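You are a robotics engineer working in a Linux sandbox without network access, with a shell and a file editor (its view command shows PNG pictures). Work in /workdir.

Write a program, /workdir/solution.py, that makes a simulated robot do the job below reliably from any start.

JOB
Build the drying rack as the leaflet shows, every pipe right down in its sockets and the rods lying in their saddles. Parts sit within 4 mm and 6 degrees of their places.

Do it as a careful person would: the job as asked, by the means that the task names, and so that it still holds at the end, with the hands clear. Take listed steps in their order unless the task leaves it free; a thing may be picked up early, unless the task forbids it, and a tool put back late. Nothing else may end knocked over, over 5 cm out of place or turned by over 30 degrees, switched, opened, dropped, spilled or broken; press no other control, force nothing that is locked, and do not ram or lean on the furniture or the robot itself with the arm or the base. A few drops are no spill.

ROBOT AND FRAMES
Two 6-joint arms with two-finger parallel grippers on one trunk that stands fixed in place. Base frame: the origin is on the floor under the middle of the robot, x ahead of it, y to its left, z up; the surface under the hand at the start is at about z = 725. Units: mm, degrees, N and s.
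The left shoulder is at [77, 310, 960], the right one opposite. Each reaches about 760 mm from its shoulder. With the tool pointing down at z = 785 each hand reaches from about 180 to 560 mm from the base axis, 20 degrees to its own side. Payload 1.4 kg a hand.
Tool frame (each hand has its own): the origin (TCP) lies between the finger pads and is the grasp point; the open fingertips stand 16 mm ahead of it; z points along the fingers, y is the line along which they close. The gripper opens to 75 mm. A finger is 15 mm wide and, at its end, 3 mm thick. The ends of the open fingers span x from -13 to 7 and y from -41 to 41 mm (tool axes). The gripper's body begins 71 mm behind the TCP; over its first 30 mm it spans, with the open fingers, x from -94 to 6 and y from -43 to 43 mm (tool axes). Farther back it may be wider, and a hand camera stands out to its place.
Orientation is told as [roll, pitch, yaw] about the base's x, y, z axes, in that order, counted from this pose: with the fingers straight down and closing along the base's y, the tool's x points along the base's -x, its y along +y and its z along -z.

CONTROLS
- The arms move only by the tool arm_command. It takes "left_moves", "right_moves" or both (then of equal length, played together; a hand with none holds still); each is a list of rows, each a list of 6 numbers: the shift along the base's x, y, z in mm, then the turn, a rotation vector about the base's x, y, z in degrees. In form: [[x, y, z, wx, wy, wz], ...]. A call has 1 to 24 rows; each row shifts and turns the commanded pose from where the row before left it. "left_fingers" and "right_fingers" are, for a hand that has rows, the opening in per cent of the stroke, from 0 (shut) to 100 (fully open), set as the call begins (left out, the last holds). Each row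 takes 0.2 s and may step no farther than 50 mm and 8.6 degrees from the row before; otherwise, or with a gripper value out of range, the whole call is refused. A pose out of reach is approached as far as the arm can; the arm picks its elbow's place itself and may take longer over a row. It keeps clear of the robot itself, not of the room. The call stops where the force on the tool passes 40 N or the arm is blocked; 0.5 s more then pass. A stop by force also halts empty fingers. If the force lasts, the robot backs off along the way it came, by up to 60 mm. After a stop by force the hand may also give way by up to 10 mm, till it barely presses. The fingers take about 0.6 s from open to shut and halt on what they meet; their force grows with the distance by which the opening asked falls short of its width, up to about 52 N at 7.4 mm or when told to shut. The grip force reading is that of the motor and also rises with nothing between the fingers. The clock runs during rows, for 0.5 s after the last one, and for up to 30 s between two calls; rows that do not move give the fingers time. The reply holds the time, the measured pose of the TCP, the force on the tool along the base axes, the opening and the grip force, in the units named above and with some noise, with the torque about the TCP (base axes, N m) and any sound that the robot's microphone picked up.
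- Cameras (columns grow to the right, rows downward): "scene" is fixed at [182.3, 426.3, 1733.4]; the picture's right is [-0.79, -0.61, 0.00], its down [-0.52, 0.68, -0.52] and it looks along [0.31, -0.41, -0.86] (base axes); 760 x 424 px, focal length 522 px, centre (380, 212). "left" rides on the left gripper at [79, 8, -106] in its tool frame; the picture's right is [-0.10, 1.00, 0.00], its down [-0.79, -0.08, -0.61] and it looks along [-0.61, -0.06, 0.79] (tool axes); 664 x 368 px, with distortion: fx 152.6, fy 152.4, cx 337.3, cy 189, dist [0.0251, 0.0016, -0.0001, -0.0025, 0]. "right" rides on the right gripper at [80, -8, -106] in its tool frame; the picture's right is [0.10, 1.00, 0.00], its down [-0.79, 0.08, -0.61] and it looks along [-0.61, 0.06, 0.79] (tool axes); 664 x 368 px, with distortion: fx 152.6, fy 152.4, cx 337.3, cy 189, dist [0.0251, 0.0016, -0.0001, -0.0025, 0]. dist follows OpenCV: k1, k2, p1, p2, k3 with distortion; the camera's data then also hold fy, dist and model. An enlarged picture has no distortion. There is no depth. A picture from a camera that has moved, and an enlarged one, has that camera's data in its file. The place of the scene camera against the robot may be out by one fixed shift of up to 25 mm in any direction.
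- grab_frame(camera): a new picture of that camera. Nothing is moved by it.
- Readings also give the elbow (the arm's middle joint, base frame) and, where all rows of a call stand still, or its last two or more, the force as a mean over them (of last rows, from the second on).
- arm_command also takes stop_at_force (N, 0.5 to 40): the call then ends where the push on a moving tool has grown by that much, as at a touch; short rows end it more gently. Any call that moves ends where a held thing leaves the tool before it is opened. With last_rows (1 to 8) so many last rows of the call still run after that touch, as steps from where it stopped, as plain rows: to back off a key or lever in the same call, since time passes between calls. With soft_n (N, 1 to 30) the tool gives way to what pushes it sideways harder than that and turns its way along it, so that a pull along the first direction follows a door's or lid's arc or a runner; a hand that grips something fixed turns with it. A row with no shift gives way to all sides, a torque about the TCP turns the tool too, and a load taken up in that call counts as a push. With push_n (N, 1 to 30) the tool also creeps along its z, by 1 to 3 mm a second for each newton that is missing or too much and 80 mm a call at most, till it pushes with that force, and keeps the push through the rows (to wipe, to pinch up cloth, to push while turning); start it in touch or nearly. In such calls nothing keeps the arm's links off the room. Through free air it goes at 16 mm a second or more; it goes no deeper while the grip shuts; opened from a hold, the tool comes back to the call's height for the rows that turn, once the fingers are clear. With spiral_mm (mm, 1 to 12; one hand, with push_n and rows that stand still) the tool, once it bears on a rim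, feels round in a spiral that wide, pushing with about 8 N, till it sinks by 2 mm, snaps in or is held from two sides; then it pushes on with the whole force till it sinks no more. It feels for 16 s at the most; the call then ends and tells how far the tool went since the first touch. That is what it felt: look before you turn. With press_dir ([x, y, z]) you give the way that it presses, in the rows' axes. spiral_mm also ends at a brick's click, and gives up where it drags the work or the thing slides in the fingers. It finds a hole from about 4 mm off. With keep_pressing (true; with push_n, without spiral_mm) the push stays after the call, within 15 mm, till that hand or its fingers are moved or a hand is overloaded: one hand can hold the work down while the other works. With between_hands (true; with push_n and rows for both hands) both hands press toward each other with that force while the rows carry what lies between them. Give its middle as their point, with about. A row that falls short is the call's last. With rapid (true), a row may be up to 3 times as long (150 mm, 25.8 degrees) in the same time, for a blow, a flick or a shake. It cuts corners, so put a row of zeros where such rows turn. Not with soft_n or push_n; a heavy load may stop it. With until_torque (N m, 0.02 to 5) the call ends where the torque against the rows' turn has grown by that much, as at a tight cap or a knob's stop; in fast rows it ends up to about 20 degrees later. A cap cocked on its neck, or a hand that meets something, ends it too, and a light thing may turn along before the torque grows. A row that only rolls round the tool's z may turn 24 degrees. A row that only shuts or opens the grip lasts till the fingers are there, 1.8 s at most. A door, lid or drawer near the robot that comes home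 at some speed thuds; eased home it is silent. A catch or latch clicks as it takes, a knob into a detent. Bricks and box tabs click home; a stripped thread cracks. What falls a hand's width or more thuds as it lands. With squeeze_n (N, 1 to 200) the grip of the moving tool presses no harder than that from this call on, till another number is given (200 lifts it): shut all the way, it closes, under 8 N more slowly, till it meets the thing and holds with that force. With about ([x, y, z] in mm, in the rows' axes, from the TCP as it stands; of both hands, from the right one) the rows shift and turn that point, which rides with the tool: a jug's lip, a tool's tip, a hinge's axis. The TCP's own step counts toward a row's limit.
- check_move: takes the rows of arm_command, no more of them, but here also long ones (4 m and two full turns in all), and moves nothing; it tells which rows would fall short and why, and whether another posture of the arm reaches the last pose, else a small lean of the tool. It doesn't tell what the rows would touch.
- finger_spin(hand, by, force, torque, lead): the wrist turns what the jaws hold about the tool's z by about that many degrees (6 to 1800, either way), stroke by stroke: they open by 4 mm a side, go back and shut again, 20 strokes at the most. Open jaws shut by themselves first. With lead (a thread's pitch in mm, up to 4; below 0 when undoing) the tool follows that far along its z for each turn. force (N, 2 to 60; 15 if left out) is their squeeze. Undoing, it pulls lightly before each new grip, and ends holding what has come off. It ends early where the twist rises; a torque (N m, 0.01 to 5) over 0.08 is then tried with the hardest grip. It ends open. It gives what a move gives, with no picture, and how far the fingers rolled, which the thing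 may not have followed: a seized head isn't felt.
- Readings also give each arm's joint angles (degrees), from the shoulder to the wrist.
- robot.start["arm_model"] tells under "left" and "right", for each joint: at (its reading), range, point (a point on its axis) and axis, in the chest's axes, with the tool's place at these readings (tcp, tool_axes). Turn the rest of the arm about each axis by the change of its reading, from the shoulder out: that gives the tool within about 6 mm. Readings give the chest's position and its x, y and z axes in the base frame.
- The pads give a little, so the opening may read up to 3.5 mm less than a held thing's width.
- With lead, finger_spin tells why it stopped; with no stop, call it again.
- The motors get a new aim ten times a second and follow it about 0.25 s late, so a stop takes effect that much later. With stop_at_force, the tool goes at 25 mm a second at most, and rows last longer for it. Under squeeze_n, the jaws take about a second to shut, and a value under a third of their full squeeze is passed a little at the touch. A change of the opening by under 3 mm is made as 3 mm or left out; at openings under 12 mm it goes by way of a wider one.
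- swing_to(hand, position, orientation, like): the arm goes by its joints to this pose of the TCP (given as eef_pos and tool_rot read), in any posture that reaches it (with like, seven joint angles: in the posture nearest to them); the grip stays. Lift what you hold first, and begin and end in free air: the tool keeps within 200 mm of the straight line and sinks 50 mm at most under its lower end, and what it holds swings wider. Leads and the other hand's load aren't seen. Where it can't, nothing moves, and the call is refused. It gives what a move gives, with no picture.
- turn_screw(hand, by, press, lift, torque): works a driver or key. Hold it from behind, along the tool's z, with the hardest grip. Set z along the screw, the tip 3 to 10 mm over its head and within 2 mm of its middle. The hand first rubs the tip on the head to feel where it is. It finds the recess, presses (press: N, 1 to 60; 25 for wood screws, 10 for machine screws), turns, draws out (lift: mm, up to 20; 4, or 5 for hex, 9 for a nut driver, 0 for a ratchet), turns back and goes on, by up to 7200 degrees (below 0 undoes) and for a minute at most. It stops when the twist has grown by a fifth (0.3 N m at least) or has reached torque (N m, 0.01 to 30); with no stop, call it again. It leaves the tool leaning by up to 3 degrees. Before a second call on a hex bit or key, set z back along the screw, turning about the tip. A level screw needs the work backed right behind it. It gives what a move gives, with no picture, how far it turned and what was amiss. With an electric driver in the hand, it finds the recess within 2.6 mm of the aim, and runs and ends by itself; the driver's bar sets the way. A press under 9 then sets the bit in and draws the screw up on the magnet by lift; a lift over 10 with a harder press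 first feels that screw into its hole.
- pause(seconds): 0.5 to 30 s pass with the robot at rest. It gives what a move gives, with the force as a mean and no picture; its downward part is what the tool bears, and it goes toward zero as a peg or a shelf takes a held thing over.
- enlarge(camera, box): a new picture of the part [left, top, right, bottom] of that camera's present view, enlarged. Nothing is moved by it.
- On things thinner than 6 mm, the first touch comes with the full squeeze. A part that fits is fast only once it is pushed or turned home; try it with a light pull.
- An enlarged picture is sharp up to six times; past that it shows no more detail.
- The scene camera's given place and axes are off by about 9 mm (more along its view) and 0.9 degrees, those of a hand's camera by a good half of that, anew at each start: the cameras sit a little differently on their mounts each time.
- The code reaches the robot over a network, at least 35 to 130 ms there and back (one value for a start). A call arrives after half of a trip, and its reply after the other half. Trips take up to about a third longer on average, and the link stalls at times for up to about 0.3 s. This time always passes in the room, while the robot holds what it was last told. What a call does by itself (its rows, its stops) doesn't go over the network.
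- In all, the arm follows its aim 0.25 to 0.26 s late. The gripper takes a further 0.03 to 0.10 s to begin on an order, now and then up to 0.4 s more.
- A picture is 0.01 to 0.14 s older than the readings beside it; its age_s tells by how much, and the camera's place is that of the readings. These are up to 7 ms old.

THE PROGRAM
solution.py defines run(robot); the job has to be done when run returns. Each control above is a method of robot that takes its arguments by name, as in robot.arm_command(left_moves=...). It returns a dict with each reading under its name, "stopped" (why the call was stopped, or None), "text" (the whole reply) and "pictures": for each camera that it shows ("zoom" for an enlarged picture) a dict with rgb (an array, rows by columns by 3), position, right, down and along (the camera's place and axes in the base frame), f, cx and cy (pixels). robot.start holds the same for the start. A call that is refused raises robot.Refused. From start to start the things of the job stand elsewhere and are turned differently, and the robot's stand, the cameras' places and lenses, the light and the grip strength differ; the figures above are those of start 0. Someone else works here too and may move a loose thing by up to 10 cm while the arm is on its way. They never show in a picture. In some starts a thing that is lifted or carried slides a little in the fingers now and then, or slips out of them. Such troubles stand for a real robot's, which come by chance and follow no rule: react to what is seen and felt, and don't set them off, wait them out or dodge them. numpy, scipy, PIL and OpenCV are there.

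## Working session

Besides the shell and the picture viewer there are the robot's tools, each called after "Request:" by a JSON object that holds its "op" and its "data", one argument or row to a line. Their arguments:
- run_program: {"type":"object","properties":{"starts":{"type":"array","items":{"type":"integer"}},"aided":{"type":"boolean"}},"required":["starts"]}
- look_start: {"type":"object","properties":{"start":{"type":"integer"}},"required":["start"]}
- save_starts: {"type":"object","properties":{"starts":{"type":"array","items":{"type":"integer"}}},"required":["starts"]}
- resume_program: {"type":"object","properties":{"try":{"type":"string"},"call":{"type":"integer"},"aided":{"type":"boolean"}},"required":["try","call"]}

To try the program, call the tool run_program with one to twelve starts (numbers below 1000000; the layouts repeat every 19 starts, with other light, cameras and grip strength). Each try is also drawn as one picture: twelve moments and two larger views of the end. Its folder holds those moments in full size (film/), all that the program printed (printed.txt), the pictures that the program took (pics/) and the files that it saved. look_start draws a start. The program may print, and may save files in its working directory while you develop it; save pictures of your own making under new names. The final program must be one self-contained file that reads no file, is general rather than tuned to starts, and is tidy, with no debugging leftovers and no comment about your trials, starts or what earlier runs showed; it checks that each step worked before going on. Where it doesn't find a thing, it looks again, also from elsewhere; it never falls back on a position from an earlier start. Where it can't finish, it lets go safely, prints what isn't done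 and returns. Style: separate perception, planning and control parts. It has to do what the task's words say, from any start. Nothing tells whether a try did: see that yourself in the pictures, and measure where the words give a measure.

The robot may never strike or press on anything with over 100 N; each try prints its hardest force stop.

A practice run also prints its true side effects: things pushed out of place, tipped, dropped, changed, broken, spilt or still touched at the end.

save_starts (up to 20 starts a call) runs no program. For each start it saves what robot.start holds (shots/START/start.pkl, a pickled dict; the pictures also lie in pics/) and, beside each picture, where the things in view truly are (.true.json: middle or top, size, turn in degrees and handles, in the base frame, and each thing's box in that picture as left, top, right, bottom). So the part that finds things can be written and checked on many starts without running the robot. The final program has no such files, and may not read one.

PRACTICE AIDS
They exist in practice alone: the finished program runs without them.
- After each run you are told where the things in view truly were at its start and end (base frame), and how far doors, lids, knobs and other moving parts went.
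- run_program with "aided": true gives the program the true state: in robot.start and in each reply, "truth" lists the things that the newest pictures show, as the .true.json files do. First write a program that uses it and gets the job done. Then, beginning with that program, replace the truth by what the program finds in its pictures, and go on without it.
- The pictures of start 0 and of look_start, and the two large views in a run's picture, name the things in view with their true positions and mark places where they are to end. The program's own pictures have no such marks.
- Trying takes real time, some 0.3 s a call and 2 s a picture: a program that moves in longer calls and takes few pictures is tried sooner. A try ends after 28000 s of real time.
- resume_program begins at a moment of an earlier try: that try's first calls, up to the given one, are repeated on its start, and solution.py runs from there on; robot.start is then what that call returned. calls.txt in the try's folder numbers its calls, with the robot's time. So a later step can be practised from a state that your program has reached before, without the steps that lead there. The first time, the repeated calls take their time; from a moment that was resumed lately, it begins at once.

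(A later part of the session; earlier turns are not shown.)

```bash
cd /workdir && cat src/i_plan.py src/j_control.py
```

```text
# ======================================================================================
# Planning: grips, views and ways that the arms reach and that keep clear of everything.
# ======================================================================================

def placed_balls(T, balls):
    """The balls as they lie for each of the poses T."""
    P = balls[:, :3] @ np.swapaxes(T[..., :3, :3], -1, -2) + T[..., None, :3, 3]
    return np.concatenate([P, np.broadcast_to(balls[:, 3:], P.shape[:-1] + (2,))], -1)


def slid(T, directions, distances):
    """For each of the poses T, that pose shifted along its direction by each of the distances."""
    out = np.repeat(T[:, None], len(distances), 1)
    out[..., :3, 3] += np.reshape(directions, (-1, 1, 3)) * np.array(distances)[:, None]
    return out


def way_out(T):
    """The most upward direction in which open jaws at T can leave what is between them."""
    return unit(EZ - T[..., :3, 1] * T[..., 2:3, 1] - 0.05 * T[..., :3, 2])


def open_width(kind):
    return 2 * kind.radius + 14


class Room:
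    """The obstacles for one hand as they are now, without some things."""

    def __init__(self, world, side, skip=(), floor=TABLE, other_arm=True):
        self.hand, self.floor, self.bad_poses = world.hands[side], floor, world.bad_poses
        other = world.hands["left" if side == "right" else "right"]
        solids = [(b.shape, b.pose()) for b in world.things if b not in skip and b.parent is not self.hand]
        solids += [(gripper_shape(STROKE, True), other.pose()), (arm_shape(other.joint_points()), np.eye(4))] * other_arm
        self.solids = [(shape, inv(T)) for shape, T in solids + world.fixtures()]

    def plus(self, shape, T):
        room = copy.copy(self)
        room.solids = self.solids + [(shape, inv(T))]
        return room

    def crowding(self, balls):
        """For each ball: 0 if it has the room it wants, 1 if it touches something, more if it goes in."""
        flat = balls.reshape(-1, 5)
        centres, reach, gap = flat[:, :3], flat[:, 3] + flat[:, 4], flat[:, 2] - self.floor
        columns = np.ascontiguousarray(centres.T)
        for shape, back in self.solids:
            corners = apply(inv(back), shape.corners)
            near = np.flatnonzero(columns[2] - reach < corners[:, 2].max())
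            for k in (0, 1):
                near = near[(columns[k, near] + reach[near] > corners[:, k].min())
                            & (columns[k, near] - reach[near] < corners[:, k].max())]
            if len(near):
                gap[near] = np.minimum(gap[near], shape.distance(apply(back, centres[near])))
        return np.maximum((reach - gap) / flat[:, 4], 0).reshape(balls.shape[:-1])

    def along(self, path, in_hand):
        """The worst crowding of the arm, and of the balls in its tool frame, at each of these joint readings."""
        balls = []
        for q in path:
            joints = self.hand.joint_points(q)
            links = np.vstack([np.linspace(joints[2], joints[3], 6)[2:], joints[4]])
            balls.append(np.vstack([placed_balls(self.hand.pose(q), in_hand), np.c_[links, np.tile((40, 20), (5, 1))]]))
        return self.crowding(np.array(balls)).max(1)


def strain(hand, T, spare=6):
    """A cost for each of the tool poses T that grows toward the arm's limits, and is infinite within spare degrees."""
    q, stretch = hand.joints_for_many(T)
    free = np.minimum(q - hand.kin.usable[:, 0], hand.kin.usable[:, 1] - q) / DEG
    cost = (np.clip(1 - free / (20, 15, 35, 15, 40, 25), 0, None) ** 2).sum(-1) * 3
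    return np.where((free.min(-1) > spare) & (stretch > 1), cost, np.inf)


@functools.cache
def grips_of(kind, depths):
    """Poses of the tool in the part's frame at which nothing but the pads touches the part, and their costs."""
    rows = list(itertools.product(kind.spots, range(0, 360, 10), [0] if kind.spins else range(0, 360, 10), depths))
    grips = np.array([pose((0, 0, spot), rot(EZ * spin * DEG) @ rot(EY * tilt * DEG)) @ pose((3, 0, -depth))
                      for spot, tilt, spin, depth in rows])
    spot, _, _, depth = np.array(rows).T
    costs = 0.06 * depth + (np.maximum(20 - (kind.half - spot), 0) / 8 if kind in (LONG, SHORT) else spot / 30)
    balls = gripper_balls(2 * kind.radius, "left")
    fine = np.array([(kind.shape.distance(P[:, :3]) - balls[:, 3] > np.where(balls[:, 2] > -60, -0.2, 8)).all()
                     for P in placed_balls(grips, balls)])
    return grips[fine], costs[fine]


class Station:
    """The ways in which one hand can hold a part at one pose, with a cost for each grip and twin.

    In a tight spot, and where the grip is given, there is less choice, and so less room is asked for.
    """

    def __init__(self, room, kind, T, grip=None, tight=False):
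        self.bare, self.room, self.kind = room, room.plus(kind.shape, T), kind
        grips, self.grip_costs = grips_of(kind, (8, 12) if tight else (1, 8)) if grip is None else (grip[None], np.zeros(1))
        self.spare, self.tightest = (0, 1.15) if tight or grip is not None else (6, 0.8)
        self.tools = T @ kind.twins[None] @ grips[:, None]
        lean = np.arccos(np.clip(-self.tools[..., 2, 2], -1, 1))
        self.costs = strain(room.hand, self.tools, self.spare) + (lean / (50 * DEG)) ** 2 + 2 * self.tools[..., 2, 1] ** 2
        for bad in room.bad_poses:
            self.costs += 2 * np.exp(-(((self.tools - bad) / (0.5, 0.5, 0.5, 50)) ** 2).sum((-1, -2)))
        self.checked = np.isinf(self.costs)

    def check(self, grips, twins):
        """Adds the cost of crowding on the way in and out, and on the way up with the part."""
        T, hand = self.tools[grips, twins], self.room.hand
        ways, lifted = slid(T, way_out(T), (0, 12, 28, 50)), slid(T, EZ, (15, 35))
        crowding = np.where(np.isinf(strain(hand, np.array([ways[:, -1], lifted[:, -1]]), self.spare).sum(0)), np.inf, 0)
        wide, shut = [gripper_balls(width, hand.side) for width in (open_width(self.kind), 2 * self.kind.radius)]
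        for room, poses, balls in ((self.room, ways[:, :1], wide), (self.room, ways[:, 1:], wide), (self.bare, lifted, shut)):
            left = crowding < self.tightest
            if left.any():
                crowding[left] = np.maximum(crowding[left], room.crowding(placed_balls(poses[left], balls)).max((1, 2)))
        self.costs[grips, twins] += np.where(crowding < self.tightest, 5 * crowding ** 2, np.inf)
        self.checked[grips, twins] = True


def best_grip(stations, limit=np.inf):
    """The cheapest grip that serves at all stations: its cost and the tool's pose at each; or None."""
    own = stations[0].grip_costs
    while True:
        least = np.array([s.costs.min(1) for s in stations])
        total = own + least.sum(0)
        grip = total.argmin()
        if total[grip] >= limit:
            return None
        twins = [s.costs[grip].argmin() for s in stations]
        if all(s.checked[grip, twin] for s, twin in zip(stations, twins)):
            return total[grip], [s.tools[grip, twin] for s, twin in zip(stations, twins)]
        for k, s in enumerate(stations):
            if not s.checked[grip, twins[k]]:
                others = own + np.delete(least, k, 0).sum(0)
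                totals = np.where(s.checked, np.inf, s.costs + others[:, None]).ravel()
                batch = np.argsort(totals)[:80]
                s.check(*np.unravel_index(batch[np.isfinite(totals[batch])], s.costs.shape))


Move = collections.namedtuple("Move", "cost side part grip place")


def cheapest_move(world, kind, sources, place, tight=False):
    """The best way for one of the sources, each a part, its pose and an extra cost, to a place or just up."""
    best = Move(np.inf, None, None, None, place)
    for (part, T, extra), side in itertools.product(sources, world.hands):
        room = Room(world, side, [part, place and place.part], other_arm=False)
        stations = [Station(room, kind, T, tight=tight)]
        if np.isfinite(stations[0].costs).any():
            stations += [Station(room, kind, world.base.pose() @ place.T, tight=tight)] if place else []
            found = best_grip(stations, best.cost - extra)
            if found:
                best = Move(found[0] + extra, side, part, inv(T) @ found[1][0], place)
    return best


def next_move(world, step):
    """The next move in a step of the leaflet. The farthest place comes first, and so does a part that is in the way.

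    A place that is awkward to reach with any grip taken at the table is served by way of another place of the step.
    """
    kind = step[0].kind
    base, parts = world.base.pose(), world.loose(kind)
    sources = [(part, part.pose(), -3.0 * world.over_base(part)) for part in parts]
    shoulder = np.clip(np.mean([T[1, 3] for _, T, _ in sources] or [0]), -300, 300) * EY
    empty = [place for place in step if place.part is None]
    for place in sorted(empty, key=lambda place: -np.linalg.norm((base @ place.T)[:2, 3] - shoulder[:2])):
        best = cheapest_move(world, kind, sources, place)
        for stage in step:
            if stage is not place and best.cost > 4.5:
                first = cheapest_move(world, kind, sources, stage)
                second = cheapest_move(world, kind, [(stage.part, stage.part.pose() if stage.part else base @ stage.T, 0)], place)
                if first.cost + second.cost + 1.5 < best.cost:
                    best = (second if stage.part else first)._replace(cost=first.cost + second.cost + 1.5)
        if best.side:
            return best
    return None


def tight_move(world, step):
    """A move for a part that lies awkwardly: to a place with little room to spare, or else just up, to be laid down anew."""
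    kind = step[0].kind
    sources = [(part, part.pose(), 0) for part in world.loose(kind)]
    for places in ([place for place in step if place.part is None], [None]):
        best = min([cheapest_move(world, kind, sources, place, True) for place in places], key=lambda move: move.cost)
        if best.side:
            return best
    return None


def held_at(world, part, T):
    """The cost and the tool's pose with which a held part is best set at the pose T, or at a twin of it; or None."""
    found = best_grip([Station(Room(world, part.parent.side, other_arm=False), part.kind, T, inv(part.T))])
    return found and (found[0], found[1][0])


def resting_place(world, part):
    """The tool's pose with which a held part is best laid down: where the table is known to be and is free,
    else where it was taken from; or None."""
    room, table, options = Room(world, part.parent.side, other_arm=False), Hull(world.table_points), []
    for x, y, rest in itertools.product(range(200, 700, 35), range(-600, 600, 35), part.kind.rests):
        if rest.bare and table.distance(np.array([(x, y, TABLE)]))[0] < 0:
            for yaw in np.arange(0, rest.period + 1e-6, 30 * DEG):
                T = flat_pose(x, y, TABLE, yaw) @ rest.T
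                balls = placed_balls(T, part.kind.balls)
                if table.distance(balls[:, :3] * (1, 1, 0) + EZ * TABLE).max() < 0:
                    options.append((np.linalg.norm(T[:3, 3] - room.hand.kin.points[0] - (330, 0, 0)), T, balls))
    room.floor, found = 0, []
    for _, T, balls in sorted(options, key=lambda option: option[0]):
        if len(found) < 12 and room.crowding(balls + (0, 0, 0, 0, 8)).max() == 0:
            found += filter(None, [held_at(world, part, T)])
    found = found or list(filter(None, [held_at(world, part, world.origins[part.kind][-1])]))
    return min(found, key=lambda option: option[0])[1] if found else None


def views(room, point, distance, before=()):
    """Clear tool poses from which the hand's camera sees a point, best first; unlike the view directions before."""
    hand, sight = room.hand, np.array([-np.sin(14 * DEG), 0, np.cos(14 * DEG)])
    turns = np.array([rot(EZ * azimuth * DEG) @ rot(-EY * lean * DEG) @ TOOL_DOWN @ rot(EZ * roll * DEG)
                      for azimuth in range(-120, 121, 20) for lean in (0, 15, 30, 45, 60) for roll in (-40, 0, 40)])
    T = np.tile(np.eye(4), (len(turns), 1, 1))
    T[:, :3, :3], T[:, :3, 3] = turns, point - turns @ (sight * distance + hand.camera.T[:3, 3])
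    costs = strain(hand, T) + (1 + turns[:, 2, 2]) * 2 + 0.3 * np.abs(hand.joints_for_many(T)[0] - hand.q).sum(1)
    for direction in before:
        costs += 4 * np.exp(-((turns @ sight - direction) ** 2).sum(1) / 0.2)
    costs[room.crowding(placed_balls(T, gripper_balls(STROKE, hand.side) + (0, 0, 0, 0, 25))).max(1) > 0] = np.inf
    return [T[i] for i in np.argsort(costs) if np.isfinite(costs[i])]


def raised(hand, q, rise):
    """Joint readings on the way straight up from q; where a joint nears its limit, the tool turns or is drawn in."""
    low, high = np.minimum(hand.kin.usable[:, 0] + 4 * DEG, q), np.maximum(hand.kin.usable[:, 1] - 4 * DEG, q)
    start, path, weights = hand.pose(q), [q], np.diag([0.5, 0.5, 1, 40, 40, 40])
    for height in np.linspace(0, rise, int(np.ceil(rise / 25)) + 1)[1:]:
        for _ in range(2):
            miss = weights @ difference(shifted(start, EZ * height), hand.pose(q))
            q = q + lsq_linear(weights @ hand.kin.jacobian(q + hand.offsets), miss, (low - q, high - q), "bvls").x
        path.append(q)
    return path


def between(corners, hand, step):
    """Joint readings through the corners, about step mm of the tool's way apart."""
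    path = []
    for a, b in zip(corners, corners[1:]):
        move = hand.kin.jacobian((a + b) / 2) @ (b - a)
        length = max(np.linalg.norm(move[:3]), 200 * np.linalg.norm(move[3:]), 150 * np.abs(b - a).max())
        path += list(np.linspace(a, b, int(length / step) + 2)[1:])
    return path


def worst_between(crowding):
    """The worst crowding on a way, but for the stretches that lead straight out of a tight start and into a tight end."""
    for _ in range(2):
        while len(crowding) > 1 and crowding[1] < crowding[0] - 0.04:
            crowding = crowding[1:]
        crowding = crowding[::-1]
    return crowding.max()


def find_way(room, goal, balls):
    """Corners of a clear way in joint space from where the hand is to the tool pose goal; or None."""
    hand = room.hand
    start, ends = hand.pose(), [hand.q, hand.joints_for(goal)]
    wide = balls * (1, 1, 1, 1, 0) + (0, 0, 0, 0, 22)
    allowed = max(0.25, room.along(ends, balls).max() + 0.1)
    low, best = max(start[2, 3], goal[2, 3]), (0.9, None)
    for top in (None, low, low + 30, low + 60, low + 100, low + 150, low + 200):
        up, down = [[q] if top is None else raised(hand, q, top - T[2, 3]) for T, q in zip((start, goal), ends)]
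        upright = room.along(ends + between(up, hand, 15) + between(down, hand, 15), balls).max()
        across = worst_between(room.along(up[-1:] + between([up[-1], down[-1]], hand, 15), wide))
        crowding = max(across, upright * (upright > allowed))
        if crowding < best[0]:
            best = crowding, up + down[::-1]
        if crowding < 0.1:
            break
    return best[1]


def rest_pose(world, side, focus):
    """A clear pose for an idle hand: drawn in, far from the base, and out of the scene camera's sight of focus."""
    hand, room, eye = world.hands[side], Room(world, side, floor=TABLE + 200), world.cameras["scene"].pose()[:3, 3]
    outward, balls, options = 1 if side == "left" else -1, gripper_balls(STROKE, side), []
    for turn, reach, lean in itertools.product(range(0, 61, 10), (230, 290), (0, 15)):
        R = rot(EZ * outward * turn * DEG)
        T = pose(hand.kin.points[0] * (1, 1, 0) + R @ (reach, 0, 1030), R @ rot(-EY * lean * DEG) @ TOOL_DOWN)
        q = hand.joints_for(T)
        hidden = arm_shape(hand.joint_points(q)).hides(eye, focus, 20)
        hidden |= gripper_shape(STROKE, True).hides(apply(inv(T), eye), apply(inv(T), focus), 20)
        options.append((strain(hand, T) + 30 * room.along([q], balls + (0, 0, 0, 0, 15))[0] + 3 * hidden.mean() - turn / 40, T))
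    return min(options, key=lambda option: option[0])[1]


class Joint:
    """A held part and the place where it is to go: their geometry as now known."""

    def __init__(self, world, part, place):
        self.base, self.hand, self.part, self.place = world.base, part.parent, part, place
        self.carriers = [c.part for c in place.carriers if c]

    def mouths(self):
        """Where the sockets or saddles are, in the room."""
        frames = [c.part.pose() @ inv(c.home) if c else self.base.pose() for c in self.place.carriers]
        return np.array([apply(T, mouth) for T, mouth in zip(frames, self.place.mouths)])

    def seat(self):
        """The pose that the part is to have, given where its carriers are."""
        base, mouths = self.base.pose(), self.mouths()
        drawn = apply(base, self.place.mouths)
        R = rot(turn_between(drawn[1] - drawn[0], mouths[1] - mouths[0])) if len(mouths) > 1 else np.eye(3)
        return pose(mouths.mean(0), R) @ pose(-drawn.mean(0)) @ base @ self.place.home

    def tool(self, height):
        """The tool's pose with the part's feet at that height over the mouths."""
        return shifted(self.seat() @ inv(self.part.T), EZ * (height + self.place.depth))

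    def gaps(self):
        """From each mouth to the foot that is to enter it."""
        return apply(self.part.pose() @ inv(self.place.home), self.place.mouths - EZ * self.place.depth) - self.mouths()

    def in_line(self):
        return np.linalg.norm(self.gaps()[:, :2], axis=1).max() < 8

    def deeper_than(self, depth):
        """Whether every foot is that far down its mouth."""
        return self.in_line() and self.gaps()[:, 2].max() < -depth

    def sticking_point(self):
        """The point to press through: between the mouths, nearer to one whose foot lags behind."""
        shares = np.exp((self.gaps()[:, 2] - self.gaps()[:, 2].max()) / 5)
        return shares @ self.mouths() / shares.sum()

    def surroundings(self):
        around = np.array(list(itertools.product((-35, 35), (-35, 35), (-25, 25))))
        return np.vstack([*(self.mouths()[:, None] + around), apply(self.part.pose(), self.part.shape.corners)])

    def hover(self, height, aside):
        """The tool's pose from which the shoulder joint alone lowers the part into its mouths, the weights of
        a miss from there, and that joint's turn per mm down."""
        hand, mouths = self.hand, self.mouths()
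        entry = shifted(self.tool(-0.5), self.base.pose()[:3, :2] @ aside)
        q = hand.joints_for(entry)
        shoulder = hand.kin.jacobian(q + hand.offsets)[:, 1]
        levers = [lever_matrix(m - entry[:3, 3]) for m in mouths]
        rise = np.mean(levers, 0)[2]
        rate = -1 / (rise @ shoulder)
        landed = np.eye(6) + np.outer(shoulder, rise) * rate
        rows = [lever[:2] @ landed / (0.55 * len(mouths) ** 0.5) for lever in levers]
        rows += [landed[3:5] / (1.2 * DEG), [(levers[0] - levers[-1])[2] @ landed / 2.5, rise / (0.5 * height)]]
        q[1] -= rate * (height + 0.5)
        return hand.pose(q), np.vstack(rows), rate


# ======================================================================================
# Control: moves one arm by joint targets, making up for the joints' friction and softness.
# ======================================================================================

class Stopped(Exception):
    """The robot cut a move short."""


class Arm:
    STIFFNESS = np.array([80, 80, 80, 10, 10, 10]) * 1000.0       # N mm per radian
    FRICTION = np.array([0.35, 1.3, 1.0, 0.85, 0.6, 0.6]) * DEG   # how far an aim must lead its joint to move it
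    GRAIN = np.array([0.1, 0.14, 0.25, 0.04, 0.03, 0.06]) * DEG   # scatter of a joint's smallest steps
    KICK = np.array([0.92, 1.7, 1.4, 1.15, 1.35, 1.3])            # the least pulse that moves a joint, over its friction
    KICK_GAIN = np.array([0.5, 0.3, 0.8, 0.7, 1.3, 0.8])

    def __init__(self, robot, hand):
        self.robot, self.hand, self.side, self.kin = robot, hand, hand.side, hand.kin
        self.aim, self.friction, self.kick = hand.q.copy(), self.FRICTION, np.tile(self.KICK, (2, 1))
        self.reply = robot.start

    def take(self, reply):
        self.reply = reply
        self.hand.world.read(reply)

    def send(self, aims, opening=None, **options):
        """Plays joint aims, one a row; steps that are too long are split."""
        rows = []
        for aim in np.clip(aims, *(self.kin.limits + (DEG, -DEG)).T):
            step = difference(self.kin.tool(aim), self.kin.tool(self.aim))
            n = int(max(np.linalg.norm(step[:3]) / 44, np.linalg.norm(step[3:]) / (7.8 * DEG))) + 1
            for q in np.linspace(self.aim, aim, n + 1)[1:]:
                step, self.aim = difference(self.kin.tool(q), self.kin.tool(self.aim)), q
                rows.append([float(v) for v in np.r_[step[:3], step[3:] / DEG]])
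        if opening is not None:
            options[self.side + "_fingers"] = float(np.clip(100 * opening / STROKE, 0, 100))
        for i in range(0, len(rows), 24):
            try:
                reply = self.robot.arm_command(**{self.side + "_moves": rows[i:i + 24]}, **options)
                self.take(reply)
                trouble = reply["stopped"] or "out of reach" in reply["text"] and "a pose was out of reach"
            except self.robot.Refused as refusal:
                trouble = f"a move was refused: {refusal}"
            if trouble:
                self.aim = self.hand.q.copy()
                raise Stopped(trouble)

    def follow(self, path, hold=1, **options):
        """Goes through joint readings, one a row."""
        steps = np.diff([self.hand.q] + list(path), axis=0)
        aims = list(path + self.friction * np.sign(steps) * (np.abs(steps) > 0.03 * DEG))
        self.send(aims + aims[-1:] * hold, **options)

    def travel(self, corners, speed=170.0, **options):
        """Goes through corners in joint space, easing off and on, and learns from where the joints come to rest."""
        fine = np.array([corners[0]] + between(corners, self.hand, 2.0))
        rows = int(len(fine) * 2.0 / (speed * 0.2) * 1.25) + 2
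        t = np.linspace(0, 1, rows + 1)[1:]
        t = t - 0.6 * np.sin(2 * np.pi * t) / (2 * np.pi)
        self.follow(fine[np.rint(t * (len(fine) - 1)).astype(int)], hold=2, **options)
        lag = self.aim - self.hand.q
        self.aim = self.hand.q + np.where(np.abs(lag) < 1.7 * self.friction, lag, 1.2 * np.sign(lag) * self.friction)

    def line(self, T, speed=100.0):
        """Joint readings along the straight way to the tool pose T."""
        start = self.hand.pose()
        d = difference(T, start)
        n = int(max(np.linalg.norm(d[:3]), np.linalg.norm(d[3:]) * 250) / (speed * 0.2)) + 1
        return np.array([self.hand.joints_for(blend(start, T, (i + 1) / n)) for i in range(n)])

    def feel(self):
        """Sways the joints a little to and fro, to learn their friction and their sag in this posture."""
        signs, q = np.array([1, 1, -1, 1, 1, 1]), self.hand.q.copy()
        swing = signs * (self.friction + np.array([0.35, 0.7, 0.9, 0.7, 0.7, 0.7]) * DEG)
        lags = []
        for shares in ((0.5, 1, 1, 0, -0.6, -0.85, -1, -1), (0, 0.6, 0.85, 1, 1)):
            self.send([q + share * swing for share in shares])
            lags.append(self.aim - self.hand.q)
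        self.friction = np.clip(signs * (lags[1] - lags[0]) / 2, 0.6 * self.FRICTION, 1.7 * self.FRICTION)
        self.aim = self.aim - np.mean(lags, 0)
        self.kick = np.tile(self.KICK, (2, 1))

    def trim(self, T, weights, tries=12):
        """Brings the tool so close to T that its nudge from there, times weights, is shorter than 1; returns that length.

        Joints stick and then jump, so each try moves only those that are worth it, by a short pulse.
        """
        for left in range(tries, -1, -1):
            miss = weights @ difference(T, self.hand.pose())
            if np.linalg.norm(miss) < 1 or not left:
                return np.linalg.norm(miss)
            self.pulse(self.cheapest_step(weights @ self.kin.jacobian(self.hand.q + self.hand.offsets), miss))

    def cheapest_step(self, J, miss):
        """The joint step that is expected to leave the least of the miss, given how coarsely each joint steps."""
        effect, best = (J * J).sum(0), (np.inf, None)
        for used in itertools.product((0, 1), repeat=6):
            A = J * used
            step = np.linalg.solve(A.T @ A + np.diag(0.06 * effect + 1e-6), A.T @ miss)
            left = ((miss - A @ step) ** 2).sum() + effect @ (0.06 * step ** 2 + used * self.GRAIN ** 2)
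            if any(used) and left < best[0]:
                best = left, step
        return np.clip(best[1], -DEG, DEG)

    def pulse(self, step):
        """Moves joints by small steps: the aim leaps past their friction and falls back to where they are to rest."""
        rest, up = self.hand.q + step, (step > 0).astype(int)
        leap = rest + np.sign(step) * self.kick[up, range(6)] * self.friction + step * self.KICK_GAIN
        early = np.r_[leap[0], rest[1:]]
        self.send([early] * (2 if step[0] else 1) + [leap, rest, rest])
        short = rest - self.hand.q
        change = np.clip(0.35 * np.sign(step) * short, -0.07 * DEG, 0.07 * DEG) * (1 + self.KICK_GAIN) / self.friction
        self.kick[up, range(6)] += change
        self.kick = np.clip(self.kick, 0.75 * self.KICK, 1.4 * self.KICK)
        self.aim = self.aim - np.where((step == 0) & (np.abs(short) > 0.2 * DEG), 0.6 * short, 0)

    def dip(self, angle):
        """Lowers or raises the tool by the shoulder joint alone, which makes its way exactly known."""
        aims = np.tile(self.hand.q, (5, 1))
        aims[:, 1] += np.sign(angle) * self.friction[1] + angle * np.array([0.3, 0.65, 1, 1, 1])
        self.send(aims)

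    def grip(self, opening, rows=4, **options):
        self.send([self.aim] * rows, opening, **options)

    def relax(self):
        self.send([(self.aim + self.hand.q) / 2, self.hand.q])

    def press(self, force, point, wiggle=()):
        """Presses down with a force through a point of the room, while the aims make the excursions in wiggle."""
        q, lever = self.hand.q, point - self.hand.pose()[:3, 3]
        torque = self.kin.jacobian(q + self.hand.offsets).T @ np.r_[-EZ, cross(EZ, lever)] * force
        aim = q + torque / self.STIFFNESS + np.sign(torque) * self.friction * (0, 1, 0, 0, 0, 0)
        try:
            self.send([(self.aim + aim) / 2, aim, *[aim + excursion for excursion in wiggle], aim])
        except Stopped as stop:
            if "blocked" not in str(stop):
                raise

    def ease_up(self, height):
        """Lifts straight up; first the joints shiver and give way to any socket, so that nothing binds in it."""
        self.relax()
        self.send([self.aim + excursion for excursion in self.shiver()[:6]] + [self.aim])
        self.relax()
        self.follow(self.line(shifted(self.hand.pose(), EZ * height), 20), hold=2)

    def shiver(self):
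        """A wiggle that shakes the joints free of their friction."""
        return [(-1) ** k * self.friction * (0.9, 1.05, -1.05, 2, 2, 2) for k in range(10)]

    def rock(self, point, angle):
        """A wiggle that leans the tool round and round about a point."""
        T = pose(-point) @ self.hand.pose()
        leans = [rot(EZ * k * np.pi / 4) @ EX * angle * min(k + 1, 4, 16 - k) / 4 for k in range(16)]
        return [self.hand.joints_for(pose(point, rot(lean)) @ T) - self.hand.q for lean in leans]
```

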